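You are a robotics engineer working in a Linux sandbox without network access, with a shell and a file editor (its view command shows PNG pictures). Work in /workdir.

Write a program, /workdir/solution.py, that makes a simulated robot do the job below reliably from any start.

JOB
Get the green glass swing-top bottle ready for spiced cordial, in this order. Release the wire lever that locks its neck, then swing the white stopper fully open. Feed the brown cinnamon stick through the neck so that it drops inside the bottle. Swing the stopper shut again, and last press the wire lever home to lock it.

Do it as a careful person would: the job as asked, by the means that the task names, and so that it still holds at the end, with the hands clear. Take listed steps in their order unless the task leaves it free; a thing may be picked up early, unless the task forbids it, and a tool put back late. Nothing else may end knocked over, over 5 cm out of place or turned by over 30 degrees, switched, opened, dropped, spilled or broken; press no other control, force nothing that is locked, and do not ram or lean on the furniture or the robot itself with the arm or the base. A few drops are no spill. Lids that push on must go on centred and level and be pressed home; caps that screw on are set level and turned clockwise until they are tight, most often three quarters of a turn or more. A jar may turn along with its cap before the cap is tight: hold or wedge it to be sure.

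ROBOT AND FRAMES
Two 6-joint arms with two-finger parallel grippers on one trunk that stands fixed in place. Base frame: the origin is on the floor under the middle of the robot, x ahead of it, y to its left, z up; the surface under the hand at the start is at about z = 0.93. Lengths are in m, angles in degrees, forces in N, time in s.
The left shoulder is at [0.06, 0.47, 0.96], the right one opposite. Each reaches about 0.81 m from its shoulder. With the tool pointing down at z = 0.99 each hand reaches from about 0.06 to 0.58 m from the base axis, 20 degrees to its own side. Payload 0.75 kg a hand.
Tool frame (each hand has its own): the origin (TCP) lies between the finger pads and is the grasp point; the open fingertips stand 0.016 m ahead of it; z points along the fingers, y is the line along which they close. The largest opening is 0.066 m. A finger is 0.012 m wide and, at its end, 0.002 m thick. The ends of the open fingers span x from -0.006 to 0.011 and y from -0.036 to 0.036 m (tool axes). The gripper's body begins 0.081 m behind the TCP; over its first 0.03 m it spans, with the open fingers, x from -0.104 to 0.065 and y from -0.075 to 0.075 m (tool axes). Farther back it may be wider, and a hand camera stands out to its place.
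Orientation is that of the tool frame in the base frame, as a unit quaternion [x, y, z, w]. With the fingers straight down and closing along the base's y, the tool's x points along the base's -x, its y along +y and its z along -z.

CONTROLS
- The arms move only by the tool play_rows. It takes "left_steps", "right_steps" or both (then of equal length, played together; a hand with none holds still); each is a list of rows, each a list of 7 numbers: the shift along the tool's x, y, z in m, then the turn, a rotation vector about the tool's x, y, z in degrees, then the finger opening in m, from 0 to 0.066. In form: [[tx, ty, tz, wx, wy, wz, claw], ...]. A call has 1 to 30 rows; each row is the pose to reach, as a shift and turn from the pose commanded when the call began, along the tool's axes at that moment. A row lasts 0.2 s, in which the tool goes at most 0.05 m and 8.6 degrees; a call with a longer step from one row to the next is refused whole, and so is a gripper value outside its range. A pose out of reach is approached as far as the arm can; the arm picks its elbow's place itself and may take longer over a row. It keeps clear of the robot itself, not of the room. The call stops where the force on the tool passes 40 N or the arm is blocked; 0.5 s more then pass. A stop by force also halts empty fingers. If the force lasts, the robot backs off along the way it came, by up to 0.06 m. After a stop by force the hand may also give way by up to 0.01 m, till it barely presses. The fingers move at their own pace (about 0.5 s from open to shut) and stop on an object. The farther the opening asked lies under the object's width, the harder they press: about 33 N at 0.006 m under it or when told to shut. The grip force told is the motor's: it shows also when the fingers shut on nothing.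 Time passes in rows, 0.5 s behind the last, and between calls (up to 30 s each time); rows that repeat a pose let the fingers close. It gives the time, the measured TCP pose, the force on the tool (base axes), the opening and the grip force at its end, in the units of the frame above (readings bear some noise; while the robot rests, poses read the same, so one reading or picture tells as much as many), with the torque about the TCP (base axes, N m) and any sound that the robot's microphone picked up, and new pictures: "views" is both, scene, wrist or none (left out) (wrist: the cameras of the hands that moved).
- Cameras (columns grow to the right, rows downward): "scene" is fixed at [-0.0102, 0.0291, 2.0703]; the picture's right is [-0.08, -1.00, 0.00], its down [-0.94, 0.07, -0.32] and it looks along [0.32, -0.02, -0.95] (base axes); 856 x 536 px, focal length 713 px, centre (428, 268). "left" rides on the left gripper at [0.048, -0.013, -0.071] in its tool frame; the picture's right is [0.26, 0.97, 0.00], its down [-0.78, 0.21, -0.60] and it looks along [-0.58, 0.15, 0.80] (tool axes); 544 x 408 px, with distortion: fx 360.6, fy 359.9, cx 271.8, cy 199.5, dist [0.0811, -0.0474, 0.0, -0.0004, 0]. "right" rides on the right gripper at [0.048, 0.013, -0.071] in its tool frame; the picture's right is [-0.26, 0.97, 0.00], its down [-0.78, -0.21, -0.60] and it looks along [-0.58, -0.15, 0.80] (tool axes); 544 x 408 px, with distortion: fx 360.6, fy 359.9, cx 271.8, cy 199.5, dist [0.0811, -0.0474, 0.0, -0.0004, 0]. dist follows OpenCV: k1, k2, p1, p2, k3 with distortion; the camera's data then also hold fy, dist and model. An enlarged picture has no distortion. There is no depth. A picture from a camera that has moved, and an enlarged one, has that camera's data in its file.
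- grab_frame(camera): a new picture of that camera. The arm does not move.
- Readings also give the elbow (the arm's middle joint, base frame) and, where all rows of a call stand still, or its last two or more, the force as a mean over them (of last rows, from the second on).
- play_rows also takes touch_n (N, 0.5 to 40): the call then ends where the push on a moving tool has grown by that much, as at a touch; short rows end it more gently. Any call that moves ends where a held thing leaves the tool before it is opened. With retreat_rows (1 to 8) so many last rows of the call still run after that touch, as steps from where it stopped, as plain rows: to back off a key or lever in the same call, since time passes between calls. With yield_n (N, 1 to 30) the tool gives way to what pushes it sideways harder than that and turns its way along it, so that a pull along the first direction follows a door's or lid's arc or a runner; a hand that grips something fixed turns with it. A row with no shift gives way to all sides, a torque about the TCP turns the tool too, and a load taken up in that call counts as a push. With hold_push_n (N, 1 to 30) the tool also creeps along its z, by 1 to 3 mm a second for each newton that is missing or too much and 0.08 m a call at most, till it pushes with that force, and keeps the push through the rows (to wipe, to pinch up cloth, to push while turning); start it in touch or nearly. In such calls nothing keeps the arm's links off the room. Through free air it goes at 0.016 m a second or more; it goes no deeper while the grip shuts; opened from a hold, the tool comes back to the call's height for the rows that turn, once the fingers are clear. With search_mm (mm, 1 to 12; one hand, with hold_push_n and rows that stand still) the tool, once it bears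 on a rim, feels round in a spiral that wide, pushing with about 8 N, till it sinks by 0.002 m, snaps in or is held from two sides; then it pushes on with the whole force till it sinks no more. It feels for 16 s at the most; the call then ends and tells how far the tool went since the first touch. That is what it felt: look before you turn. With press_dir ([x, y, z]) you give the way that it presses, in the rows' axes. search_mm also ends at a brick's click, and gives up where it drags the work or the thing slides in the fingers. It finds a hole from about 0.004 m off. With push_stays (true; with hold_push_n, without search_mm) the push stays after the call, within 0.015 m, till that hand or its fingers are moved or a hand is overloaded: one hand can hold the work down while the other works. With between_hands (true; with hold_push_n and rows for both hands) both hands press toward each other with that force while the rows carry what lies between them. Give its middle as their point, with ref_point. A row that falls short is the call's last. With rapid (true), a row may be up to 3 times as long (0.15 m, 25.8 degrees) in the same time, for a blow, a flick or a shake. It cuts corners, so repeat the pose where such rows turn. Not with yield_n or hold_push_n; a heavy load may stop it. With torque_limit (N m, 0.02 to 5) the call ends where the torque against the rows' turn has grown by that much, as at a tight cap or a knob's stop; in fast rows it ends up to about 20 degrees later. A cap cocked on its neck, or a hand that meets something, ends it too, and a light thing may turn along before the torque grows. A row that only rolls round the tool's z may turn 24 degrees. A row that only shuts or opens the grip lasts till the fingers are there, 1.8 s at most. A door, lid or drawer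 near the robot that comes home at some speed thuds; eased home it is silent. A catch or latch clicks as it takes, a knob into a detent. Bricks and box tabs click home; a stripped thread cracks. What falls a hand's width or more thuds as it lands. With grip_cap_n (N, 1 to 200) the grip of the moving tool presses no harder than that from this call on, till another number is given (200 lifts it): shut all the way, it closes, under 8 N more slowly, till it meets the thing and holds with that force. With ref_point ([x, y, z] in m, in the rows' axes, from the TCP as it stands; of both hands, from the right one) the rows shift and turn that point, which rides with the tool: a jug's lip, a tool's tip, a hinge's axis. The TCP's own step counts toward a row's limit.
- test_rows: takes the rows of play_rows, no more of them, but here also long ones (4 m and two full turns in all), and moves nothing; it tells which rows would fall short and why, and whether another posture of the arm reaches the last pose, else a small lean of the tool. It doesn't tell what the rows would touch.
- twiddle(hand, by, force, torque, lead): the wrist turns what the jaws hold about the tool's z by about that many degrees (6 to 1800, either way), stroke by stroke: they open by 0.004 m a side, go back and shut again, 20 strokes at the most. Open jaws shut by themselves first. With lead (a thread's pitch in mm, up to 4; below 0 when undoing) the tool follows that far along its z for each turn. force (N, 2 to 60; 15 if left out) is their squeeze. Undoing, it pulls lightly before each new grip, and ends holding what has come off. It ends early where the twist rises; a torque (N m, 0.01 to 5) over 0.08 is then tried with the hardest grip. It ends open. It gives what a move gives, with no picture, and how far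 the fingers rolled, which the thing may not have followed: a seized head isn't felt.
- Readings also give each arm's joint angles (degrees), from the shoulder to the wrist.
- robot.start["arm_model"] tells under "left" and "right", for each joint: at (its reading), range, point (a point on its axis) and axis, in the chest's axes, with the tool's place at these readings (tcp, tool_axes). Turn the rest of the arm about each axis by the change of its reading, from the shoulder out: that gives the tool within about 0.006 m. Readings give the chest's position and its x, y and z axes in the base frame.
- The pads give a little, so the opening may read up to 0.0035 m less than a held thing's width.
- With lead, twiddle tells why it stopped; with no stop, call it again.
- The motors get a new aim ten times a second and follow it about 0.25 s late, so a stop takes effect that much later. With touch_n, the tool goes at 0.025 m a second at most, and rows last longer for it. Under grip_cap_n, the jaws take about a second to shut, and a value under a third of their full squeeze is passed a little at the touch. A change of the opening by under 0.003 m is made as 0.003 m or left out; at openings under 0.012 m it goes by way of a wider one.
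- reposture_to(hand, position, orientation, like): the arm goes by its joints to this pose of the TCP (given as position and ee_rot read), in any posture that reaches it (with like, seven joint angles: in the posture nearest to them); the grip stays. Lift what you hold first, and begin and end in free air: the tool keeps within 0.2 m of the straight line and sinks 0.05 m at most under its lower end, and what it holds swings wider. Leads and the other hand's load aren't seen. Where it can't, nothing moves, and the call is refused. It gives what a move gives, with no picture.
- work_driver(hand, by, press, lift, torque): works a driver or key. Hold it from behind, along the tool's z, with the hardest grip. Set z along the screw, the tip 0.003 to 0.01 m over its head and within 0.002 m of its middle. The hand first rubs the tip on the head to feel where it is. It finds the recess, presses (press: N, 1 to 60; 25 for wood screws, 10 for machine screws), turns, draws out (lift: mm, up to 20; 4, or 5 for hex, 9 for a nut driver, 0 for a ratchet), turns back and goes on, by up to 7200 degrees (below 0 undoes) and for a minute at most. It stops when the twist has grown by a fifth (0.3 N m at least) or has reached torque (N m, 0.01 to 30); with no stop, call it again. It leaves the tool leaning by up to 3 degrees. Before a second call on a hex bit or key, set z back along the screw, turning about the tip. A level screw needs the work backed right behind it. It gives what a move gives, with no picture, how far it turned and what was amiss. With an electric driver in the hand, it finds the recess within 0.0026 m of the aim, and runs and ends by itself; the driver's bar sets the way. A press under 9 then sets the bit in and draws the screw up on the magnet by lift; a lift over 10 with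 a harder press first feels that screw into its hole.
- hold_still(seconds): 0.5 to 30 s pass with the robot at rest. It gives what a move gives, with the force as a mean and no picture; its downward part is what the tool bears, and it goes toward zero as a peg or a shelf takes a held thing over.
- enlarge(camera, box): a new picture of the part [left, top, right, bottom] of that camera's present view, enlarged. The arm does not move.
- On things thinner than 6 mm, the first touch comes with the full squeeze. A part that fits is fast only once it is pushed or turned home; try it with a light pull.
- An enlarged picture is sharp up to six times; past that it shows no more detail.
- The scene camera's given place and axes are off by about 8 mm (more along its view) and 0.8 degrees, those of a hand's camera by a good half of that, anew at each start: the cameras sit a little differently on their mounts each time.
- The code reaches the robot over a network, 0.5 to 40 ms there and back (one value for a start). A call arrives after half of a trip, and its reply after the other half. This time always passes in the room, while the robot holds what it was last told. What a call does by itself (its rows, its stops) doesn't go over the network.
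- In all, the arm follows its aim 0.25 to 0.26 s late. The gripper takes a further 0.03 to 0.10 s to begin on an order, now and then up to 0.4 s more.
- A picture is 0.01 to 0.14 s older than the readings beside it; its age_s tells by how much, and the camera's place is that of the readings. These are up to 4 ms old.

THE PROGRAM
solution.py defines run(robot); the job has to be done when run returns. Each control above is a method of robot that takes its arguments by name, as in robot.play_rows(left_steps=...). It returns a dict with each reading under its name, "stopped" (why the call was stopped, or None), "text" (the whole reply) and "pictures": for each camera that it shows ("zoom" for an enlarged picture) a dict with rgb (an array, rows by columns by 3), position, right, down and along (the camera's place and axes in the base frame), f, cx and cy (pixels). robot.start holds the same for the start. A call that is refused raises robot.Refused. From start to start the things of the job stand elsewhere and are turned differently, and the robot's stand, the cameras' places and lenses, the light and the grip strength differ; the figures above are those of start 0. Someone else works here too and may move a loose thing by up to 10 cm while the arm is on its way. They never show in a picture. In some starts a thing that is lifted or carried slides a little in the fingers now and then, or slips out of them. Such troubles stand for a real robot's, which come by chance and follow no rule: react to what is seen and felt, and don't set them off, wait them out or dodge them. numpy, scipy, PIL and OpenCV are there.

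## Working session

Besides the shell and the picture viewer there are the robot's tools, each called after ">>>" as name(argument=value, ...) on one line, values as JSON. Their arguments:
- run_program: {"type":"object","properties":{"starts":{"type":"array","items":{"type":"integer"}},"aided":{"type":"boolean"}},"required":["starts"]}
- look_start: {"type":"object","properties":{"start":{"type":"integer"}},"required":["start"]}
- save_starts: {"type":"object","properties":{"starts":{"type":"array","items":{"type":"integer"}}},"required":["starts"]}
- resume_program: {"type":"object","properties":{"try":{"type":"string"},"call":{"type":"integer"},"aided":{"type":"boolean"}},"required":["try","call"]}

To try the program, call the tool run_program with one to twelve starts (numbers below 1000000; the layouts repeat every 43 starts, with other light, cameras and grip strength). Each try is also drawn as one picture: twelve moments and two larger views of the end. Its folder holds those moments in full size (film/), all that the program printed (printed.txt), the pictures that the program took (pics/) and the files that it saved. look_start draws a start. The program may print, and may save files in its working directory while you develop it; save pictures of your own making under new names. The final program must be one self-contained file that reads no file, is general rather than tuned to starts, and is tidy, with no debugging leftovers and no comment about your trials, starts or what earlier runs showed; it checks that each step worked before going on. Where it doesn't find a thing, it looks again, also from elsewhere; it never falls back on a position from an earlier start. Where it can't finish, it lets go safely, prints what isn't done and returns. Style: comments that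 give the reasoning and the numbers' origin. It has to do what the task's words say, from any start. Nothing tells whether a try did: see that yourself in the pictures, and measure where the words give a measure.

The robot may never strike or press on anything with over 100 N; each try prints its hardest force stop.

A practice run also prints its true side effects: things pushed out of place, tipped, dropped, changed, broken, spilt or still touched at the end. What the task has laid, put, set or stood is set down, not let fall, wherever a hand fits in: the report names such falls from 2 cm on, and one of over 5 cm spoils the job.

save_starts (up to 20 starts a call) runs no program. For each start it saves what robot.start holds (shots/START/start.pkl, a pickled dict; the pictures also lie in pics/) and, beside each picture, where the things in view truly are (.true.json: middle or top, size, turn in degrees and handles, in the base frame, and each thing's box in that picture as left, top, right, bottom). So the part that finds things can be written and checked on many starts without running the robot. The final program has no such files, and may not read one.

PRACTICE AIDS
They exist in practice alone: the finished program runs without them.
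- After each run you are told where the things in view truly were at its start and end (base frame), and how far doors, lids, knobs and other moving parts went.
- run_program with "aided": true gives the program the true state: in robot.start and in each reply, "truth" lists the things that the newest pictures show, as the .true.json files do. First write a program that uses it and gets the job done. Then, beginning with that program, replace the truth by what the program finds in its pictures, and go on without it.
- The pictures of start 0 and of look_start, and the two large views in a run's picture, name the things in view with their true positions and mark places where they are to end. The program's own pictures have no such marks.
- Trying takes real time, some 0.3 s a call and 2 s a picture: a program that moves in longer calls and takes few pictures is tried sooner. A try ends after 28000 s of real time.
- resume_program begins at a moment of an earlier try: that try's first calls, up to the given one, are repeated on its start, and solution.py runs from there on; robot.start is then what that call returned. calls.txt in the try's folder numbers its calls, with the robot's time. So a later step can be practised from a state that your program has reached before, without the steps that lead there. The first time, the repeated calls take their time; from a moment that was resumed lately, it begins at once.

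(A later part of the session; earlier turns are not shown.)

```bash
cd /workdir && cat t3.py t11.py t13.py dbg.py ed.py build.sh
```

```text
from dbg import *
import time
class Rb: start=start(0)
L,R=Hand(Rb,'left'),Hand(Rb,'right')
for s in range(43):
    T=truth(s);t=T['cinnamon stick'];k=Stick(np.array(t['centre']),turn(UP,t['yaw']+90));t0=time.time()
    try: b=work_stand(L,R,k,stand_places(counter_edge(View(start(s)['pictures']['scene']))+0.02))
    except Trouble as e: print(s,e);continue
    c=best_pick(R,stick_choices(R,k),b,0.02);P=pick_pose(R,*c[1:4]);q=R.posture(P,1,FULL_REACH);held=as_picked(c[2] if c.how=='lift' else 0);side=feed_side(R,b,held)
    qa=R.posture(pick_pose(R,*c[1:4],0.07),1,FULL_REACH);ql=R.posture((P[0]+UP*0.02-P[1][:,2]*0.04,P[1]),1,0.6);qs=R.posture(feed_pose(R,b,held,side,-0.036,0.16,0.032),1,FULL_REACH)
    if qs is None: print(s,'no standoff');continue
    w1=[R.pose_at(R.tucked(1)*(1-u)+qa*u) for u in np.linspace(0,1,20)];w2=[R.pose_at(ql*(1-u)+qs*u) for u in np.linspace(0,1,20)]
    mill=np.array(T['coffee mill crank']['centre'])+[0,0.056,0] if 'coffee mill crank' in T else None
    def mc(p):
        loc=((np.array([[*mill[:2],z] for z in (0.96,1.0,1.04,1.06)])-p[0])@p[1])[:,None];B=HAND_BOXES
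        return np.linalg.norm(loc-np.clip(loc,B[:,0],B[:,1]),axis=-1).min()-0.07
    corners=np.array([[x,y,z] for x in(-.104,.065) for y in(-.075,.075) for z in (-.081,-.2)])
    low=min((p[0]+corners@p[1].T)[:,2].min() for p in w1+w2)
    st=[]
    for f in (lambda k:lever_pose(R,b,*LEVER_LIFT[0],k),lambda k:stopper_pose(R,b,0,k),lambda k:stopper_pose(R,b,130,k),lambda k:press_pose(R,b,74,back=k)):
        p,A=f(0.11);qq=R.posture((p+A[:,0]*0.035,A),-1,FULL_REACH);st.append(None if qq is None else int(qq[5]))
    print(s,b.origin[:2],round(b.facing),c.how,c[2],c[3],'J7',q[6].round(),'side',side,'J6',qs[5].round(),'clr %.3f %.3f %.3f'%(clearance(R,P,b),min(clearance(R,p,b) for p in w1),min(clearance(R,p,b) for p in w2)),'z %.3f %.3f'%(min(p[0][2] for p in w2),low),st,'' if mill is None else 'mill %.2f'%min(mc(p) for p in w1+w2+[P]),'%.0fs'%(time.time()-t0))
from dbg import *
import re
# every wrist look at a held stick that follows a bottle sight inside enter_mouth, and ordinary hover looks as negatives
def prof(v,g):
    rgb=blur(v.rgb,2);pale=np.log((rgb[...,1]+3)/(rgb[...,0]+3));o=[]
    for fe in (np.linspace(1.5,8,9),np.linspace(45,65,9)):
        uv=v.project(g.at(STICK_END-np.outer(fe*MM,[1,0,0])));o.append(np.median(sample(pale,uv)[v.shows(uv)]) if v.shows(uv).any() else np.nan)
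    return '%.2f-%.2f=%.2f'%(o[0],o[1],o[0]-o[1])
for run in sorted(glob.glob('runs/02[123]_start*')):
    L=open(run+'/log.txt').read().split('\n');H=Hand(type('Rb',(),{'start':tape(run[5:])[0]}),'right');held=None;inm=False;out=[]
    for i,l in enumerate(L):
        m=re.search(r'held \[(.*?)\] \[(.*?)\]',l)
        if m: o=np.array(m[1].split(),float)*MM;x=unit(np.array(m[2].split(),float));held=HeldStick(o,np.column_stack([x,[0,1,0],np.cross(x,[0,1,0])]))
        if 'enter_mouth' in l and 'TROU' not in l: inm=True
        if 'TROUBLE' in l or 'heard' in l: inm=False
        m=re.match(r'#(\d+) v(\d+) ',l)
        if m and inm and held is not None:
            v,g,e,t,f=pickle.load(open(f'{run}/look{int(m[2]):02d}.pkl','rb'))
            if v.size[0]!=544: continue
            A=v.axes@H.mount[1].T;p=v.position-A@H.mount[0];v.clear[:]=1
            out.append(('IN ' if f.hinges else '')+prof(v,HeldStick(p+A@held.origin,A@held.axes)))
    print(run[5:],[o for o in out if 'IN' in o][:5],[o for o in out if 'IN' not in o][:2])
from dbg import *
it=tape('022_start23')
for n,(a,b) in ((139,((265,30),(295,200))),(183,((245,35),(295,200)))):
    p=it[n][1]['pictures']['zoom'];rgb=blur(cv2.resize(p['rgb'],(544,408)),2)
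    uv=np.linspace(a,b,18);print(n,sample(redness(rgb),uv).round(2));print(np.stack([sample(rgb[...,k],uv) for k in range(3)]).round())
from core import *
import core
from tools import *
import pickle,os,glob,sys
np.set_printoptions(precision=4, suppress=True, linewidth=160)
def load(path):
    d=json.load(open(path+'.json')); d={k:(np.array(v) if isinstance(v,list) else v) for k,v in d.items()}; d['rgb']=cv2.imread(path+'.png')[:,:,::-1].copy(); return d
def dots(im,uv,col=(0,255,0)):
    for p in np.reshape(uv,(-1,2)):
        if np.all(np.abs(p)<5000): cv2.circle(im,tuple(np.round(p).astype(int)),1,col,-1)
def things(t):
    if isinstance(t,dict): t=t.get('things',t)
    return {x['name']:x for x in t} if t else {}
def tr(t,short=0):
    T=things(t);o=''
    for k,n in (('apple bottle wire lever','lever'),('apple bottle stopper','stopper')):
        if k in T: o+=f" {n[0].upper()}{T[k]['now']:.0f}"
    for k in ('apple bottle','cinnamon stick')[:2-short]:
        if k in T: o+=f" {(np.array(T[k]['centre'])*1000).round().astype(int)} y{wrap(T[k]['yaw']-90):.0f} t{T[k]['tilt']}"
    return o
CNT=[0];TAPE=[None]
def save(im,name):
    CNT[0]+=1;cv2.imwrite(f'v{CNT[0]:02d}_{name}.png',im)
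def scene(robot,c,half=0.06):
    v=View(enlarge(robot,'scene',View(robot.start['pictures']['scene']),c,half));save(cv2.resize(v.rgb[:,:,::-1],(544,340)),'scene');print('scene',tr(robot.last_truth));return v
def show(run,cols=4,first=0,last=None,scale=0.75,pick=None):
    f=sorted(glob.glob(f'runs/{run}*/v*.png'),key=lambda x:int(x.split('/v')[-1].split('_')[0]))
    f=[x for x in f if int(x.split('/v')[-1].split('_')[0]) in pick] if pick else f[first:last];ims=[]
    for x in f:
        im=cv2.resize(cv2.imread(x),None,fx=scale,fy=scale,interpolation=cv2.INTER_AREA);cv2.putText(im,x.split('/')[-1][:-4],(4,16),0,0.55,(0,255,255),2);ims.append(im)
    sheet(ims,cols,'tmp/a.png')
def draw(view,b):
    im=view.rgb[:,:,::-1].copy()
    if b is not None:
      for (p,w,h),col in zip(b.outlines(view),((255,255,0),(0,255,255),(255,0,255),(255,0,0),(0,255,0))):
        dots(im,view.project(b.at(p)),col)
    return im
def bs(b):
    return f"{(b.origin*1000).round().astype(int)} tilt {np.degrees(b.axes[:2,2]).round(1)} psi {b.facing:.0f}"+(f" L{b.lever:.0f} S{b.stopper:.0f}" if b.hinges else '')+f" ={b.score:.2f}"
def tape(run):
    f=open(glob.glob(f'/workdir/runs/{run}*/tape.pkl')[0],'rb');items=[]
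    try:
        while True: items.append(pickle.load(f))
    except EOFError: pass
    return items
class Tape:
    """records replies; when resumed, replays those of the run named in tmp/resume.txt"""
    def __init__(self,robot):
        self.r=robot;self.Refused=robot.Refused;self.queue=[];self.n=0;self.last_truth=None
        self.start=robot.start;TAPE[0]=self
        self.f=open('tape.pkl','wb')
        if robot.start['time']>0:
            name,call=open('/workdir/tmp/resume.txt').read().split()
            items=tape(name)
            self.start=items[0];self.queue=items[1:int(call)+1]
            self.out=sys.stdout;sys.stdout=open(os.devnull,'w')
        pickle.dump(self.start,self.f);self.f.flush();self.last_truth=self.start.get('truth')
    def __getattr__(self,name):
        def call(**kw):
            if self.queue:
                n,rep=self.queue.pop(0)
                if not self.queue: sys.stdout=self.out;print('-- live from call',self.n+2)
                if n!=name: sys.stdout=self.out;raise SystemExit(f'tape mismatch {n} {name} {self.n}')
            else: rep=getattr(self.r,name)(**kw)
            self.n+=1;pickle.dump((name,rep),self.f);self.f.flush()
            if rep.get('truth'): self.last_truth=rep['truth']
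            if rep.get('stopped') or rep.get('heard'): log('STOP' if rep.get('stopped') else 'heard',rep.get('stopped') or '',rep.get('heard') or '')
            return rep
        return call
def log(*a):
    open('log.txt','a').write(' '.join(str(x) for x in (f'#{TAPE[0].n}',*a))+'\n')
def note(view,n,guess,extra=()):
    T=TAPE[0];t=things(T.last_truth)
    pickle.dump((view,guess,extra,t,n),open(f'look{CNT[0]+1:02d}.pkl','wb'))
    save(cv2.resize(draw(view,n),(544,408 if view.size[0]==544 else 340)),'b' if n.hinges else 's')
    log(f'v{CNT[0]}','d',((n.origin-guess.origin)*1000).round().astype(int),bs(n),'|',tr(T.last_truth,1) if n.hinges else tr({'things':[t['cinnamon stick']]}) if 'cinnamon stick' in t else '')
def hook():
    best=core.best_fit;last={};depth=[0]
    def wrap_fit(name):
        f=getattr(core,name)
        def g(v,b,*a,**k):
            depth[0]+=1
            try: n=f(v,b,*a,**k)
            finally: depth[0]-=1
            if last.get('group') is None: note(v,n,b,(a,k))
            else: last['group'].append((n,v,b,(a,k)))
            return n
        setattr(core,name,g)
    wrap_fit('fit_bottle');wrap_fit('fit_stick')
    def grouped(name):
        f=getattr(Job,name)
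        def g(self,*a,**k):
            last['group']=G=[];r=None
            try:
                r=f(self,*a,**k);return r
            finally:
                last['group']=None
                for kind in (Bottle,Stick):
                    H=[x for x in G if isinstance(x[0],kind)]
                    if H and not (name=='sight_from_above' and kind is Bottle and G[0][0].score>0.3):
                        n,v,b,e=max(H,key=lambda x:x[0].score);note(v,n,b,e)
                if name in('sight_held','sight_from_above') and G and self.right.gap>0.005:
                    r=self.stick_end()
                    T=things(TAPE[0].last_truth);rel=((np.array(T['cinnamon stick']['centre'])-T['apple bottle']['centre']-UP*0.104)*1000).round() if 'cinnamon stick' in T and 'apple bottle' in T else ''
                    log('   held',(self.held.origin*1000).round(1),self.held.axes[:,0].round(2),'out',round(stick_out(self.held)*1000,1),'end',(r*1000).round(1),'mid',((self.right.point(self.held.origin)-self.right.bottle.origin)*1000).round(),rel,'b=%.2f'%G[0][0].score)
        setattr(Job,name,g)
    grouped('sight');grouped('sight_held');grouped('sight_from_above')
    follow=Arm.follow
    def logged(h,*a,**k):
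        try: follow(h,*a,**k)
        finally: open('moves.txt','a').write(f"#{TAPE[0].n} {h.name[0]} p={h.p} e={((h.p-h.pose_at(h.goal)[0])*1000).round(1)} gap={h.gap} q={h.q.round(0)} sag={h.sag.round(1)} {k}\n")
    Arm.follow=logged
    for n in [n for n in vars(Job) if n[0]!='_' and n not in('sight','let_go','sight_held','sight_stick','overviews','scene_overview','stick_in','approach','withdraw','steady','set_down','over_stick','back_off','in_hand','keep_held','stick_end','sight_from_above','feed_depth','stick_behind_glass','carrier','recover')]:
        def wrapit(f,n):
            def g(self,*a,**k):
                log(n,*[np.round(x,3) if isinstance(x,(float,np.ndarray)) else getattr(x,'name','') for x in a])
                try: return f(self,*a,**k)
                except Trouble as e: log('TROUBLE',n,e);raise
            return g
        setattr(Job,n,wrapit(getattr(Job,n),n))
def mix(items,cols=4,scale=0.75):
    ims=[]
    for run,ns in items:
        for n in ns:
            x=glob.glob(f'runs/{run}/v{n:02d}_*.png')[0];im=cv2.resize(cv2.imread(x),None,fx=scale,fy=scale,interpolation=cv2.INTER_AREA);cv2.putText(im,f'{run[-7:]} v{n}',(4,16),0,0.55,(0,255,255),2);ims.append(im)
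    sheet(ims,cols,'tmp/a.png')
def edit(p,*pairs):
    s=open(p).read()
    for a,b in pairs:
        if isinstance(a,tuple):
            i=s.index(a[0]);j=s.index(a[1],i);s=s[:i]+b+s[j:]
        else:
            assert a in s,a
            s=s.replace(a,b)
    open(p,'w').write(s)
cat src/[0-9]*.py > core.py
```

```bash
cd /workdir && for s in 26 22; do echo == $s; cut -c1-170 runs/023_start$s/log.txt | grep -v "^#[0-9]* [a-z_]*$" | head -120; done
```

```text
== 26
#2 v1 d [-2 -2  5] [488 -28 939] tilt [4.4 4.8] psi 135 =0.66 |  [503 -39 934] y135 t0
#4 v2 d [ 2 -4 16] [ 604  164 1153] tilt [ 0.2 -1.3] psi 120 L1 S-0 =0.57 |  L-0 S-0 [ 619  158 1032] y120 t0
#9 v3 d [ 15 -11  -8] [ 620  153 1129] tilt [ 0.7 -2.9] psi 120 L-0 S-0 =0.58 |  L-0 S-0 [ 619  158 1032] y120 t0
#9 bring left  [0.399 0.1   1.136]
#9 stroke left 1.765 [0.399 0.1   1.136] -81.306
#9 take_hold left 1.765
#11 v4 d [-1  0 -1] [ 618  155 1135] tilt [0.  0.2] psi 119 L0 S0 =0.59 |  L-0 S-0 [ 619  158 1032] y120 t0
#13 v5 d [0 0 0] [ 619  154 1134] tilt [ 0.2 -0.1] psi 119 L-0 S0 =0.55 |  L-0 S-0 [ 619  158 1032] y120 t0
#15 v6 d [ 0  1 -1] [ 618  155 1134] tilt [-1.3  0. ] psi 119 L1 S1 =0.51 |  L-0 S-0 [ 619  158 1032] y120 t0
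#17 v7 d [ 1 -5  3] [ 620  150 1135] tilt [1.3 0.8] psi 121 L-0 S-0 =0.52 |  L-0 S-0 [ 619  158 1032] y120 t0
#19 v8 d [1 1 1] [ 620  150 1138] tilt [-0.7 -0.6] psi 119 L-1 S-1 =0.48 |  L-0 S-0 [ 619  158 1032] y120 t0
#21 v9 d [2 1 2] [ 622  152 1139] tilt [0.7 0.5] psi 118 L-0 S-0 =0.46 |  L-0 S-0 [ 619  158 1032] y120 t0
#37 v10 d [-8 -1  1] [ 391   98 1132] tilt [-2.2 -0.4] psi 37 L-1 S1 =0.44 |  L-0 S-0 [ 391   98 1032] y37 t0
#37 stroke left -6.033 [0.399 0.1   1.136] -72.935
#37 take_hold left -6.033
#39 v11 d [-2 -7  3] [ 392   92 1135] tilt [2.4 0.6] psi 33 L1 S-1 =0.44 |  L-0 S-0 [ 391   98 1032] y37 t0
#41 v12 d [0 0 0] [ 390   92 1138] tilt [ 0.1 -0. ] psi 33 L1 S-1 =0.44 |  L-0 S-0 [ 391   98 1032] y37 t0
#44 v13 d [ 0  1 -1] [ 390   93 1137] tilt [-0.5  0.3] psi 35 L0 S-1 =0.34 |  L-0 S-0 [ 391   98 1032] y37 t0
#57 v14 d [-6 -5 -2] [ 395   96 1133] tilt [-2.1 -0.3] psi -38 L-1 S-0 =0.45 |  L-0 S-0 [ 394   96 1032] y-38 t0
#57 take_hold left -82.879
#62 v15 d [0 1 0] [ 397   97 1133] tilt [-0.5 -0.1] psi -38 L-0 S-1 =0.47 |  L-0 S-0 [ 394   96 1032] y-38 t0
#71 v16 d [30 -6  1] [ 428   91 1134] tilt [0.7 1.5] psi -43 L1 S-0 =0.62 |  L-0 S-0 [ 394   97 1033] y-38 t0
#74 v17 d [-4  2  0] [ 424   93 1137] tilt [ 0.1 -0.7] psi -43 L1 S-0 =0.61 |  L-0 S-0 [ 394   97 1033] y-38 t0
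#76 v18 d [-3 -1 -1] [ 421   92 1135] tilt [-0.1  0.6] psi -43 L1 S-0 =0.59 |  L-0 S-0 [ 394   97 1033] y-38 t0
#80 v19 d [1 1 2] [ 422   92 1137] tilt [ 0.1 -1.4] psi -43 L54 S-0 =0.62 |  L54 S-0 [ 394   97 1033] y-38 t0
#80 swing_stopper 130.0
#83 v20 d [-23   7 -10] [ 400   99 1126] tilt [1.8 1.9] psi -39 L54 S-1 =0.54 |  L54 S-0 [ 394   97 1033] y-38 t0
#87 v21 d [-1 -1  0] [ 398   99 1129] tilt [-0.3 -0.6] psi -37 L54 S-1 =0.56 |  L54 S-0 [ 394   97 1033] y-38 t0
#91 TROUBLE swing_stopper the right arm cannot reach that far
#91 TROUBLE open_stopper the right arm cannot reach that far
#97 swing_stopper 130.0
#103 v22 d [ 6 -1 -9] [ 404   97 1119] tilt [3.2 1.4] psi -36 L55 S0 =0.55 |  L53 S0 [ 394   97 1033] y-38 t0
#106 v23 d [-1 -1  0] [ 402   96 1126] tilt [0.1 0.3] psi -35 L55 S0 =0.55 |  L53 S0 [ 394   97 1033] y-38 t0
#109 v24 d [-1  0  0] [ 400   96 1127] tilt [-0.2 -0. ] psi -35 L54 S-0 =0.57 |  L53 S0 [ 394   97 1033] y-38 t0
#112 TROUBLE swing_stopper the right arm cannot reach that far
#112 TROUBLE open_stopper the right arm cannot reach that far
#123 swing_stopper 130.0
#125 v25 d [-19   7  32] [ 382  103 1159] tilt [ 1.  -1.1] psi -38 L57 S1 =0.58 |  L51 S-0 [ 394   97 1032] y-38 t0
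#126 v26 d [0 0 1] [ 382  103 1159] tilt [ 0.3 -0.3] psi -38 L56 S-0 =0.58 |  L51 S-0 [ 394   97 1032] y-38 t0
#132 v27 d [11 -7 -8] [ 392   96 1128] tilt [ 0.5 -3.1] psi -38 L54 S1 =0.56 |  L51 S-0 [ 394   97 1032] y-38 t0
#132 bring left  [0.399 0.1   1.136]
#132 take_hold left -83.318
#134 v28 d [ 0  0 -1] [ 392   98 1135] tilt [-0.   0.1] psi -39 L54 S1 =0.52 |  L51 S-0 [ 394   97 1032] y-38 t0
#136 v29 d [-1  1 -1] [ 391   99 1134] tilt [-0.1 -0.2] psi -38 L55 S0 =0.50 |  L51 S-0 [ 394   97 1032] y-38 t0
#138 v30 d [ 1 -1  0] [ 392   98 1134] tilt [ 0.2 -0. ] psi -40 L54 S1 =0.49 |  L51 S-0 [ 394   97 1032] y-38 t0
#140 v31 d [5 1 1] [ 396   99 1135] tilt [-2.   0.5] psi -38 L53 S1 =0.52 |  L51 S-0 [ 394   97 1032] y-38 t0
#142 v32 d [0 0 0] [ 398   98 1134] tilt [0.1 0.1] psi -38 L53 S1 =0.47 |  L51 S-0 [ 394   97 1032] y-38 t0
#145 v33 d [-1  1 -3] [ 397   99 1131] tilt [-0.2  0.4] psi -38 L54 S0 =0.42 |  L51 S-0 [ 394   97 1032] y-38 t0
#153 v34 d [  6  -3 -12] [ 403   96 1119] tilt [3.3 1. ] psi -36 L53 S0 =0.56 |  L51 S-0 [ 395   97 1033] y-38 t0
#155 v35 d [ 0 -1  0] [ 403   94 1126] tilt [0.  0.6] psi -36 L52 S-0 =0.56 |  L51 S-0 [ 395   97 1033] y-38 t0
#157 v36 d [-1  1  1] [ 402   95 1127] tilt [ 0.1 -0.1] psi -35 L52 S-0 =0.57 |  L51 S-0 [ 395   97 1033] y-38 t0
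#166 v37 d [-2  2  1] [ 400   98 1128] tilt [-1.4 -0.2] psi -38 L52 S130 =0.55 |  L51 S130 [ 395   96 1033] y-39 t1
#173 v38 d [-2  0  6] [488 -28 940] tilt [4.9 5. ] psi 135 =0.65 |  [503 -39 934] y135 t0
#179 v39 d [ 13 -24  -7] [501 -53 927] tilt [ 1.8 -4. ] psi 138 =0.69 |  [503 -39 934] y135 t0
#183 v40 d [4 5 1] [505 -48 929] tilt [-0.9 -5.8] psi 137 =0.71 |  [503 -39 934] y135 t0
#198 v41 d [-3  0  7] [423 -94 941] tilt [-5.1 -5.9] psi 140 =0.66 |  [ 439 -105  934] y140 t0
#202 v42 d [ 13 -20   5] [ 437 -115  939] tilt [-0.1  4.8] psi -41 =0.64 |  [ 439 -105  934] y140 t0
#205 v43 d [2 0 1] [ 439 -115  940] tilt [0.8 7.6] psi -41 =0.71 |  [ 439 -105  934] y140 t0
#221 v44 d [ -1 -10  30] [ 399   88 1156] tilt [ 0.9 -2.7] psi -37 L52 S130 =0.53 |  L51 S130 [ 395   96 1033] y-39 t0
#223 v45 d [ 0  2 -1] [ 398   93 1148] tilt [-1.4 -0.5] psi -38 L51 S130 =0.52 |  L51 S130 [ 395   96 1033] y-39 t0
#225 v46 d [1 0 0] [ 399   93 1147] tilt [-0.1  0.5] psi -37 L50 S129 =0.50 |  L51 S130 [ 395   96 1033] y-39 t0
#226 v47 d [0 0 3] [ 403   45 1160] tilt [-12.2 -55.8] psi 85 =0.88 |  [ 397   47 1149] y76 t94
#226    held [-9.7  0.  14. ] [ 1.   -0.   -0.08] out 22.4 end [  3.9 -47.5 -23.6] mid [  4. -48.  11.] [  2. -49.  12.] b=0.30
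#227 enter_mouth  0.0
#229 v48 d [ 0 -1 -1] [ 399   93 1194] tilt [-12.1 -55.9] psi 83 =0.88 |  [ 395   94 1185] y75 t94
#229    held [-8.6 -0.  13.9] [ 1.   -0.   -0.08] out 23.5 end [ 0.5  0.1 11.3] mid [ 1.  0. 46.] [ 0. -2. 48.] b=0.28
#230 v49 d [ 0 -2 -2] [ 399   91 1192] tilt [-12.4 -55.8] psi 83 =0.67 |  [ 395   94 1185] y75 t94
#230    held [-8.6 -0.  13.9] [ 1.   -0.   -0.08] out 23.5 end [ 0.7  0.1 11.3] mid [ 1.  0. 46.] [ 0. -2. 48.] b=0.57
#235 v50 d [ 0 -1  1] [ 398   93 1188] tilt [-11.9 -55.9] psi 77 =0.88 |  [ 394   94 1178] y76 t94
#235    held [-8.7  0.  13.9] [ 1.   -0.   -0.08] out 23.5 end [-0.2  0.6  5. ] mid [-0.  1. 40.] [-1. -2. 41.] b=0.28
#236 v51 d [-1 -2 -2] [ 397   92 1185] tilt [-12.  -55.9] psi 79 =0.66 |  [ 394   94 1180] y76 t94
#236    held [-8.7  0.  13.9] [ 1.   -0.   -0.08] out 23.5 end [-0.8  0.8  5. ] mid [-1.  1. 40.] [-1. -2. 43.] b=0.56
#240 v52 d [ 0  1 -1] [ 399   94 1146] tilt [ 0.1 -0.1] psi -37 L51 S129 =0.47 |  L50 S130 [ 395   96 1033] y-39 t0
#242 v53 d [ 0 -1  0] [ 399   93 1146] tilt [ 1.1 -0.1] psi -37 L52 S130 =0.47 |  L50 S130 [ 395   96 1033] y-39 t0
#244 enter_mouth  -0.005
#249 v54 d [ 0 -1  0] [ 400   97 1194] tilt [-12.  -55.9] psi 79 =0.88 |  [ 396   99 1184] y75 t94
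#249    held [-8.6  0.  13.9] [ 1.   -0.   -0.08] out 23.5 end [ 1.   5.5 12.1] mid [ 1.  6. 47.] [ 1.  3. 48.] b=0.28
#250 v55 d [ 1 -3 -2] [ 401   95 1191] tilt [-12.  -55.9] psi 89 =0.67 |  [ 396   99 1183] y75 t94
#250    held [-8.6  0.  13.9] [ 1.   -0.   -0.08] out 23.5 end [ 1.8  4.8 12.1] mid [ 2.  5. 47.] [ 1.  3. 47.] b=0.55
#252 v56 d [ 0 -1  0] [ 399   98 1189] tilt [-11.8 -55.9] psi 79 =0.88 |  [ 395   99 1179] y76 t94
#252    held [-8.7  0.  13.9] [ 1.   -0.   -0.08] out 23.5 end [0.5 5.1 7.2] mid [ 0.  5. 42.] [ 0.  3. 43.] b=0.29
#253 v57 d [ 0 -2 -3] [ 398   96 1185] tilt [-11.9 -55.9] psi 88 =0.65 |  [ 395   99 1178] y76 t94
#253    held [-8.7  0.  13.9] [ 1.   -0.   -0.08] out 23.5 end [0.  5.1 7.2] mid [-0.  5. 42.] [ 0.  3. 42.] b=0.54
#257 enter_mouth  0.005
#260 v58 d [ 0 -1  0] [ 398   87 1194] tilt [-11.8 -55.9] psi 79 =0.88 |  [ 394   88 1184] y76 t94
#260    held [-8.6  0.  13.9] [ 1.   -0.   -0.08] out 23.5 end [-0.8 -5.4 12.4] mid [-1. -6. 47.] [-1. -8. 47.] b=0.30
#261 v59 d [-2 -2 -1] [ 397   86 1193] tilt [-11.8 -55.9] psi 86 =0.66 |  [ 393   88 1185] y76 t94
#261    held [-8.6  0.  13.9] [ 1.   -0.   -0.08] out 23.5 end [-2.2 -4.8 12.4] mid [-2. -5. 47.] [-2. -8. 48.] b=0.31
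#265 v60 d [ 0 -1  0] [ 399   87 1187] tilt [-11.7 -56. ] psi 85 =0.88 |  [ 395   88 1177] y76 t94
#265    held [-8.6 -0.  13.9] [ 1.   -0.   -0.08] out 23.5 end [-1.3 -5.2  5.6] mid [-1. -5. 41.] [ 0. -8. 40.] b=0.28
#266 v61 d [ 1 -3  0] [ 400   85 1186] tilt [-11.8 -55.9] psi 93 =0.68 |  [ 395   88 1177] y76 t94
#266    held [-8.6 -0.  13.9] [ 1.   -0.   -0.08] out 23.5 end [-0.5 -5.5  5.6] mid [-0. -6. 41.] [ 0. -8. 40.] b=0.31
#269 enter_mouth  0.0
#274 v62 d [ 0 -1  1] [ 399   92 1195] tilt [-11.7 -55.9] psi 75 =0.88 |  [ 395   93 1185] y76 t94
#274    held [-8.6 -0.  13.9] [ 1.   -0.   -0.08] out 23.5 end [-0.3 -0.  13.4] mid [-1. -0. 48.] [ 0. -3. 49.] b=0.28
#275 v63 d [ 0 -2 -1] [ 399   91 1193] tilt [-11.9 -55.9] psi 84 =0.68 |  [ 395   94 1184] y76 t94
#275    held [-8.6 -0.  13.9] [ 1.   -0.   -0.08] out 23.5 end [-0.3  0.4 13.4] mid [-1.  0. 48.] [ 0. -2. 48.] b=0.30
#277 v64 d [ 0 -1  0] [ 400   92 1187] tilt [-12.  -55.9] psi 84 =0.88 |  [ 396   93 1178] y75 t93
#277    held [-8.6 -0.  13.9] [ 1.   -0.   -0.08] out 23.5 end [ 0.  -0.4  5.9] mid [ 0. -0. 41.] [ 1. -3. 42.] b=0.29
#278 v65 d [-17  15 -34] [ 382  108 1112] tilt [ 0.5 -1.8] psi -39 L52 S129 =0.29 |  L50 S106 [ 395   96 1032] y-39 t0
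#278 v66 d [ 0 -2  0] [ 399   90 1187] tilt [-12.2 -55.9] psi 93 =0.69 |  [ 396   93 1177] y75 t93
#278    held [-8.6 -0.  13.9] [ 1.   -0.   -0.08] out 23.5 end [ 0.  -0.4  5.9] mid [ 0. -0. 41.] [ 1. -3. 41.] b=0.29
#282 v67 d [5 7 4] [ 404   99 1150] tilt [ 3.8 -0.3] psi -34 L52 S129 =0.25 |  L50 S105 [ 395   96 1033] y-39 t0
#282 TROUBLE enter_mouth the bottle was not seen where it should be
#282 TROUBLE feed_stick the bottle was not seen where it should be
#298 swing_stopper 130.0
#305 v68 d [ -2   6 -25] [ 397   98 1121] tilt [1.9 1.2] psi -37 L50 S104 =0.56 |  L50 S104 [ 395   96 1032] y-39 t0
#308 v69 d [ 0 -4  2] [ 399   96 1128] tilt [-2.5  2.7] psi -38 L48 S100 =0.56 |  L50 S104 [ 395   96 1032] y-39 t0
#313 v70 d [ 1  4 -1] [ 399  100 1126] tilt [ 2.3 -0.6] psi -38 L48 S101 =0.56 |  L50 S104 [ 395   96 1032] y-39 t0
#319 TROUBLE swing_stopper the right arm cannot reach that far
#319 TROUBLE open_stopper the right arm cannot reach that far
#319 TROUBLE feed_stick the right arm cannot reach that far
#331 swing_stopper 130.0
#333 v71 d [-17   5  12] [ 382  105 1140] tilt [ 0.7 -0.4] psi -39 L50 S113 =0.59 |  L50 S112 [ 395   96 1032] y-39 t0
#334 v72 d [ 0  0 -2] [ 382  105 1138] tilt [ 0.9 -0.5] psi -38 L49 S114 =0.54 |  L50 S112 [ 395   96 1032] y-39 t0
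#340 v73 d [ 9 -9 -8] [ 392   96 1129] tilt [-1.8 -0.9] psi -40 L48 S113 =0.46 |  L50 S112 [ 395   96 1032] y-39 t0
#340 bring left  [0.419 0.1   1.136]
#340 stroke left -43.048 [0.419 0.1   1.136] 2.358
#340 take_hold left -43.048
#342 v74 d [ 1 -2  2] [ 394   95 1129] tilt [-0.2 -0.1] psi -40 L48 S114 =0.43 |  L50 S112 [ 395   96 1032] y-39 t0
== 22
#2 v1 d [ 0 -2  7] [460 -68 941] tilt [ 1.6 -4.2] psi 11 =0.66 |  [462 -67 934] y-169 t0
#4 v2 d [-1  0  8] [ 341   80 1144] tilt [-0.8 -0.4] psi -148 L0 S0 =0.64 |  L-0 S-0 [ 343   81 1032] y-148 t0
#9 v3 d [ 18   9 -12] [ 359   89 1124] tilt [ 4.5 -0.3] psi -147 L0 S-1 =0.58 |  L-0 S-0 [ 343   81 1032] y-148 t0
#9 bring left  [0.38  0.08  1.136]
#9 stroke left -72.862 [0.38  0.08  1.136] 60.12
#9 take_hold left -72.862
#11 v4 d [5 2 1] [ 362   91 1134] tilt [-0.2 -0.2] psi -146 L0 S-0 =0.57 |  L-0 S-0 [ 343   81 1032] y-148 t0
#14 v5 d [ 1 -2  0] [ 363   90 1135] tilt [-0.1 -0.3] psi -145 L0 S-0 =0.52 |  L-0 S-0 [ 343   81 1032] y-148 t0
#16 v6 d [-2  1 -1] [ 361   91 1134] tilt [-0.7  0.3] psi -145 L1 S-0 =0.49 |  L-0 S-0 [ 343   81 1032] y-148 t0
#18 v7 d [7 1 6] [ 369   92 1139] tilt [-1.2 -0.8] psi -144 L-1 S0 =0.55 |  L-0 S-0 [ 343   81 1032] y-148 t0
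#20 v8 d [-2 -1 -1] [ 368   91 1138] tilt [-0.6  0.6] psi -143 L1 S1 =0.52 |  L-0 S-0 [ 343   81 1032] y-148 t0
#22 v9 d [-2 -1 -1] [ 366   90 1136] tilt [0.5 0.1] psi -143 L1 S0 =0.40 |  L-0 S-0 [ 343   81 1032] y-148 t0
#26 v10 d [ 0  0 -1] [ 366   90 1136] tilt [ 0.1 -0.1] psi -144 L0 S1 =0.40 |  L-0 S-0 [ 343   81 1032] y-148 t0
#40 v11 d [9 6 2] [ 391   88 1130] tilt [1.9 1.9] psi -83 L-0 S0 =0.44 |  L-0 S-0 [ 378   85 1032] y-82 t0
#40 stroke left -70.453 [0.38  0.08  1.136] 55.906
#40 take_hold left -70.453
#42 v12 d [14  9  7] [ 403   95 1138] tilt [-1.6 -1.9] psi -80 L0 S-1 =0.51 |  L-0 S-0 [ 378   85 1032] y-82 t0
#45 v13 d [-2  0 -1] [ 402   96 1138] tilt [-0.4 -0. ] psi -79 L-0 S-1 =0.54 |  L-0 S-0 [ 378   85 1032] y-82 t0
#50 v14 d [-2  0 -2] [ 400   96 1136] tilt [-0.   0.4] psi -79 L0 S-1 =0.46 |  L-0 S-0 [ 378   85 1032] y-82 t0
#54 v15 d [ 0 -1  1] [ 401   95 1136] tilt [ 0.1 -0.2] psi -79 L-0 S-1 =0.46 |  L-0 S-0 [ 378   85 1032] y-82 t0
#68 v16 d [ 9  7 -4] [ 388   82 1128] tilt [2.3 1.9] psi -21 L0 S-1 =0.43 |  L-0 S-0 [ 376   79 1032] y-22 t0
#68 take_hold left -66.352
#70 v17 d [14  8  9] [ 400   88 1137] tilt [-1.2 -3.1] psi -18 L-1 S-0 =0.46 |  L-0 S-0 [ 376   79 1032] y-22 t0
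#73 v18 d [-1 -1  0] [ 400   89 1139] tilt [-0.4  0.3] psi -19 L-0 S0 =0.49 |  L-0 S-0 [ 376   79 1032] y-22 t0
#76 v19 d [-4  0 -3] [ 397   90 1136] tilt [-0.6  0.7] psi -18 L-0 S-1 =0.44 |  L-0 S-0 [ 376   79 1032] y-22 t0
#81 v20 d [0 0 0] [ 397   89 1135] tilt [ 0.1 -0. ] psi -17 L-1 S-1 =0.43 |  L-0 S-0 [ 376   79 1032] y-22 t0
#88 v21 d [-32 -22  15] [ 365   67 1151] tilt [ 1.5 -2.3] psi -22 L1 S1 =0.59 |  L-0 S0 [ 375   78 1033] y-22 t0
#91 v22 d [5 1 2] [ 369   69 1145] tilt [-0.4  0.3] psi -23 L1 S-0 =0.59 |  L-0 S-0 [ 375   78 1033] y-22 t0
#95 v23 d [0 1 0] [ 369   69 1146] tilt [-0.4  0.4] psi -23 L0 S-1 =0.58 |  L-0 S-0 [ 375   78 1033] y-22 t0
#102 v24 d [-1  2  0] [ 369   72 1146] tilt [ 1.1 -0.1] psi -20 L61 S-1 =0.59 |  L60 S-0 [ 376   79 1033] y-21 t0
#102 swing_stopper 130.0
#105 v25 d [ 3 -1 -1] [ 372   70 1145] tilt [-0.3  0.3] psi -18 L62 S-0 =0.55 |  L60 S-0 [ 376   79 1033] y-21 t0
#108 v26 d [0 2 0] [ 372   73 1145] tilt [-0.   0.5] psi -18 L60 S-1 =0.50 |  L60 S-0 [ 376   79 1033] y-21 t0
#117 v27 d [0 0 1] [ 372   73 1145] tilt [-0.2 -1.3] psi -21 L61 S130 =0.56 |  L60 S130 [ 375   79 1033] y-21 t0
#123 v28 d [2 0 8] [460 -68 942] tilt [ 1.5 -3.5] psi 11 =0.67 |  [462 -67 934] y-169 t0
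#127 v29 d [-9  5  9] [454 -63 943] tilt [ 5.1 -3.9] psi -170 =0.68 |  [462 -67 934] y-169 t0
#131 v30 d [ 1  0 -1] [455 -63 942] tilt [ 5.3 -3.9] psi -170 =0.68 |  [462 -67 934] y-169 t0
#144 v31 d [19  6 -4] [ 391   78 1140] tilt [2.  0.6] psi -23 L60 S130 =0.53 |  L60 S130 [ 375   78 1033] y-20 t0
#146 v32 d [-4 -2  0] [ 385   76 1142] tilt [-1.1  0.6] psi -22 L59 S130 =0.53 |  L60 S130 [ 375   78 1033] y-20 t0
#149 v33 d [-1 -2 -2] [ 384   73 1142] tilt [-0.1 -1.2] psi -23 L59 S129 =0.47 |  L60 S130 [ 375   78 1033] y-20 t0
#150 v34 d [ 0 -1  5] [ 401   33 1150] tilt [  3.2 -57.1] psi 106 =0.84 |  [ 394   39 1146] y-85 t92
#150    held [-10.8  -0.   17. ] [ 0.96 -0.   -0.29] out 20.8 end [ 16.8 -40.  -26.6] mid [ 17. -39.   8.] [ 19. -39.   9.] b=0.33
#150 TROUBLE feed_stick the stick sits badly in the fingers
#166 swing_stopper 130.0
#172 v35 d [-14   0   7] [ 371   73 1148] tilt [ 1.  -2.1] psi -21 L60 S129 =0.55 |  L59 S130 [ 375   78 1033] y-20 t0
#174 v36 d [ 2 -1 -1] [ 373   71 1144] tilt [ 0.2 -0.2] psi -21 L61 S130 =0.58 |  L59 S130 [ 375   78 1033] y-20 t0
#177 v37 d [ 1 -1  0] [ 374   71 1144] tilt [-0.9  0.2] psi -22 L60 S129 =0.57 |  L59 S130 [ 375   78 1033] y-20 t0
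#183 v38 d [ 1 -1  7] [461 -57 941] tilt [ 1.6 -4. ] psi 11 =0.69 |  [463 -56 934] y-169 t0
#188 v39 d [-11   4  13] [454 -53 947] tilt [ 6.4 -2.1] psi -170 =0.71 |  [463 -56 934] y-169 t0
#191 v40 d [ 1  0 -2] [455 -53 945] tilt [ 6.6 -2.7] psi -170 =0.72 |  [463 -56 934] y-169 t0
#204 v41 d [18  6 -4] [ 392   77 1139] tilt [ 1.3 -0. ] psi -23 L60 S129 =0.54 |  L59 S130 [ 375   78 1033] y-20 t0
#206 v42 d [-4 -3  1] [ 386   75 1140] tilt [ 0.3 -0.6] psi -23 L59 S130 =0.53 |  L59 S130 [ 375   78 1033] y-20 t0
#209 v43 d [-1 -4 -2] [ 385   71 1137] tilt [0.9 0.7] psi -23 L60 S130 =0.50 |  L59 S130 [ 375   78 1033] y-20 t0
#210 v44 d [ 0 -1  4] [ 401   32 1142] tilt [  2.2 -57. ] psi 88 =0.84 |  [ 394   38 1139] y-85 t96
#210    held [-9.7 -0.  17.1] [ 0.95 -0.   -0.31] out 21.8 end [ 16.9 -37.2 -31.8] mid [ 16. -38.   3.] [ 19. -40.   2.] b=0.37
#210 TROUBLE feed_stick the stick sits badly in the fingers
#231 swing_stopper 130.0
#233 v45 d [-9  7  1] [ 376   79 1138] tilt [-0.4  0.2] psi -20 L60 S130 =0.59 |  L59 S130 [ 375   78 1032] y-20 t0
#234 v46 d [-2  0  4] [ 374   78 1142] tilt [0.7 0.2] psi -20 L60 S132 =0.55 |  L59 S130 [ 375   78 1032] y-20 t0
#240 v47 d [ 14  12 -14] [ 388   90 1123] tilt [2.5 1.9] psi -20 L60 S130 =0.49 |  L59 S130 [ 375   78 1032] y-20 t0
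#240 bring left  [0.38  0.1   1.136]
#240 stroke left -37.341 [0.38  0.1   1.136] -10.317
#240 take_hold left -37.341
#242 v48 d [ 8 -1  3] [ 396   89 1127] tilt [-0.  -0.3] psi -18 L60 S130 =0.47 |  L59 S130 [ 375   78 1032] y-20 t0
#244 v49 d [ 0 -1  1] [ 396   88 1128] tilt [ 1.3 -1.3] psi -18 L60 S131 =0.47 |  L59 S130 [ 375   78 1032] y-20 t0
#246 v50 d [-1 -1  0] [ 393   88 1132] tilt [-0.7  0.3] psi -17 L59 S130 =0.45 |  L59 S130 [ 375   78 1032] y-20 t0
#248 v51 d [-7 -5 -2] [ 387   82 1129] tilt [ 0.9 -0.3] psi -21 L59 S130 =0.44 |  L59 S130 [ 375   78 1032] y-20 t0
#250 v52 d [-1  0 -1] [ 386   83 1130] tilt [-0.9  0.1] psi -20 L60 S130 =0.48 |  L59 S130 [ 375   78 1032] y-20 t0
#254 v53 d [1 0 1] [ 388   83 1130] tilt [ 1.5 -0.6] psi -19 L61 S130 =0.49 |  L59 S130 [ 375   78 1032] y-20 t0
#266 v54 d [-2 -3  0] [ 379   97 1132] tilt [-0.3 -0.7] psi -30 L60 S130 =0.52 |  L59 S130 [ 364   90 1032] y-32 t0
#266 take_hold left -74.627
#268 v55 d [11  3  9] [ 390  101 1141] tilt [-3.4  0.6] psi -29 L59 S130 =0.54 |  L59 S130 [ 364   90 1032] y-32 t0
#270 v56 d [-2 -1 -1] [ 391   99 1137] tilt [0.6 0.1] psi -28 L60 S131 =0.51 |  L59 S130 [ 364   90 1032] y-32 t0
#275 v57 d [-2 -1 -1] [ 389   98 1136] tilt [ 0.6 -0.6] psi -28 L60 S130 =0.51 |  L59 S130 [ 364   90 1032] y-32 t0
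#277 v58 d [0 0 0] [ 388   99 1136] tilt [-0.1 -0.1] psi -28 L60 S130 =0.51 |  L59 S130 [ 364   90 1032] y-32 t0
#286 v59 d [-26 -15  11] [ 362   85 1147] tilt [ 0.3 -2.1] psi -33 L58 S129 =0.54 |  L59 S130 [ 364   90 1033] y-32 t0
#288 v60 d [ 4 -4 -3] [ 366   80 1141] tilt [0.4 0. ] psi -34 L60 S130 =0.60 |  L59 S130 [ 363   90 1033] y-32 t0
#292 v61 d [-1 -1  0] [ 365   79 1142] tilt [-1.2  0.5] psi -35 L60 S129 =0.57 |  L59 S130 [ 363   90 1033] y-32 t0
#299 v62 d [1 0 6] [463 -60 940] tilt [ 1.8 -7. ] psi 10 =0.68 |  [464 -59 934] y-170 t0
#303 v63 d [-9  4 11] [456 -56 945] tilt [5. 1.] psi -170 =0.69 |  [464 -59 934] y-170 t0
#306 v64 d [ 1  0 -1] [456 -57 944] tilt [5.9 0.6] psi -171 =0.70 |  [464 -59 934] y-170 t0
#322 v65 d [14  3 -9] [ 379   82 1132] tilt [2.5 1.3] psi -34 L60 S131 =0.53 |  L58 S130 [ 363   90 1033] y-32 t0
#326 v66 d [-3  1  0] [ 373   81 1136] tilt [ 0.4 -1.1] psi -35 L60 S130 =0.50 |  L58 S130 [ 363   90 1033] y-32 t0
#329 v67 d [-1  0  0] [ 371   81 1135] tilt [-0.7 -0.3] psi -35 L60 S130 =0.48 |  L58 S130 [ 363   90 1033] y-32 t0
#330 v68 d [1 1 8] [ 381   38 1142] tilt [ -9.5 -56.2] psi 87 =0.87 |  [ 373   43 1140] y-97 t95
#330    held [-11.5   0.   17.6] [ 0.95 -0.   -0.31] out 20.0 end [  8.4 -44.7 -30.7] mid [  9. -45.   4.] [ 10. -47.   3.] b=0.24
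#330 TROUBLE feed_stick the stick sits badly in the fingers
#346 swing_stopper 130.0
#353 v69 d [-4 -3 10] [ 367   79 1144] tilt [ 0.8 -2.5] psi -34 L60 S131 =0.58 |  L58 S130 [ 363   90 1033] y-32 t0
#355 v70 d [-1  1  0] [ 366   79 1141] tilt [-0.   0.3] psi -34 L60 S130 =0.57 |  L58 S130 [ 363   90 1033] y-32 t0
#358 v71 d [-1  0  0] [ 365   79 1141] tilt [-0.4  0.3] psi -35 L60 S129 =0.57 |  L58 S130 [ 363   90 1033] y-32 t0
#365 v72 d [ 1 -1  7] [465 -59 941] tilt [ 1.5 -6.8] psi 6 =0.68 |  [467 -59 934] y-173 t0
#370 v73 d [-10   5  12] [458 -55 946] tilt [ 6.3 -3. ] psi -174 =0.69 |  [467 -59 934] y-173 t0
#374 v74 d [ 2  0 -3] [460 -55 943] tilt [ 5.6 -4.8] psi -175 =0.70 |  [467 -59 934] y-173 t0
#390 v75 d [ 14   0 -10] [ 379   79 1131] tilt [2.6 0.5] psi -35 L59 S130 =0.53 |  L58 S130 [ 363   90 1033] y-32 t0
#393 v76 d [-2  4  3] [ 373   83 1136] tilt [-0.1  1.3] psi -33 L59 S130 =0.51 |  L58 S130 [ 363   90 1033] y-32 t0
#395 v77 d [-2  1  1] [ 371   83 1138] tilt [-0.9 -1.9] psi -34 L59 S130 =0.46 |  L58 S130 [ 363   90 1033] y-32 t0
#396 v78 d [1 2 5] [ 384   40 1144] tilt [ -7.5 -56.8] psi 114 =0.85 |  [ 376   45 1142] y-96 t90
#396    held [-8.9 -0.  16.6] [ 0.96 -0.   -0.3 ] out 22.8 end [ 10.9 -47.3 -30.2] mid [ 11. -46.   5.] [ 13. -45.   5.] b=0.25
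#396 TROUBLE feed_stick the stick sits badly in the fingers
#416 swing_stopper 130.0
#418 v79 d [-10   7   6] [ 362   90 1143] tilt [0.6 0.1] psi -31 L59 S131 =0.56 |  L57 S130 [ 363   90 1032] y-31 t0
#419 v80 d [-1  0  2] [ 361   90 1145] tilt [0.7 0.1] psi -31 L59 S131 =0.51 |  L57 S130 [ 363   90 1032] y-31 t0
#424 v81 d [ 16  11 -12] [ 377  101 1124] tilt [2.9 1.7] psi -31 L58 S131 =0.49 |  L57 S130 [ 363   90 1032] y-31 t0
#424 bring left  [0.38  0.1   1.136]
#424 take_hold left -75.706
#427 v82 d [7 2 1] [ 383  102 1128] tilt [ 0.2 -0.2] psi -29 L59 S131 =0.47 |  L57 S130 [ 363   90 1032] y-31 t0
#430 v83 d [ 0 -2  1] [ 383  100 1129] tilt [ 1.2 -1.6] psi -29 L59 S131 =0.46 |  L57 S130 [ 363   90 1032] y-31 t0
#432 v84 d [-2 -1 -1] [ 380  100 1132] tilt [ 0. -1.] psi -30 L60 S131 =0.46 |  L57 S130 [ 363   90 1032] y-31 t0
#434 v85 d [9 0 8] [ 389  101 1141] tilt [-3.3  1. ] psi -27 L58 S130 =0.54 |  L57 S130 [ 363   90 1032] y-31 t0
#436 v86 d [-3 -1 -2] [ 390   99 1137] tilt [ 0.4 -0.7] psi -27 L59 S130 =0.52 |  L57 S130 [ 363   90 1032] y-31 t0
#441 v87 d [-2 -1 -1] [ 387   99 1137] tilt [ 0.7 -0.2] psi -27 L59 S130 =0.52 |  L57 S130 [ 363   90 1032] y-31 t0
#443 v88 d [ 0  1 -1] [ 386  100 1136] tilt [-0.   0.2] psi -27 L60 S130 =0.52 |  L57 S130 [ 363   90 1032] y-31 t0
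#452 v89 d [-26 -15  11] [ 360   85 1147] tilt [ 0.5 -2.6] psi -33 L58 S130 =0.55 |  L57 S130 [ 362   91 1033] y-31 t0
#454 v90 d [ 4 -4 -3] [ 364   80 1141] tilt [0.  0.5] psi -33 L59 S130 =0.59 |  L57 S130 [ 362   91 1033] y-31 t0
#457 v91 d [-1 -1  0] [ 364   79 1142] tilt [-1.3  0.6] psi -34 L59 S129 =0.58 |  L57 S130 [ 362   91 1033] y-31 t0
#464 v92 d [-1  0  7] [469 -60 941] tilt [ 1.2 -6.9] psi 6 =0.68 |  [471 -59 934] y-174 t0
#469 v93 d [-10   4  11] [463 -55 945] tilt [5.2 0.1] psi -175 =0.69 |  [471 -59 934] y-174 t0
#473 v94 d [ 1  0 -1] [464 -56 944] tilt [ 5.7 -0. ] psi -175 =0.70 |  [471 -59 934] y-174 t0
#488 v95 d [ 13   0 -10] [ 377   79 1131] tilt [3.  0.1] psi -35 L59 S130 =0.51 |  L57 S130 [ 361   91 1033] y-31 t0
```

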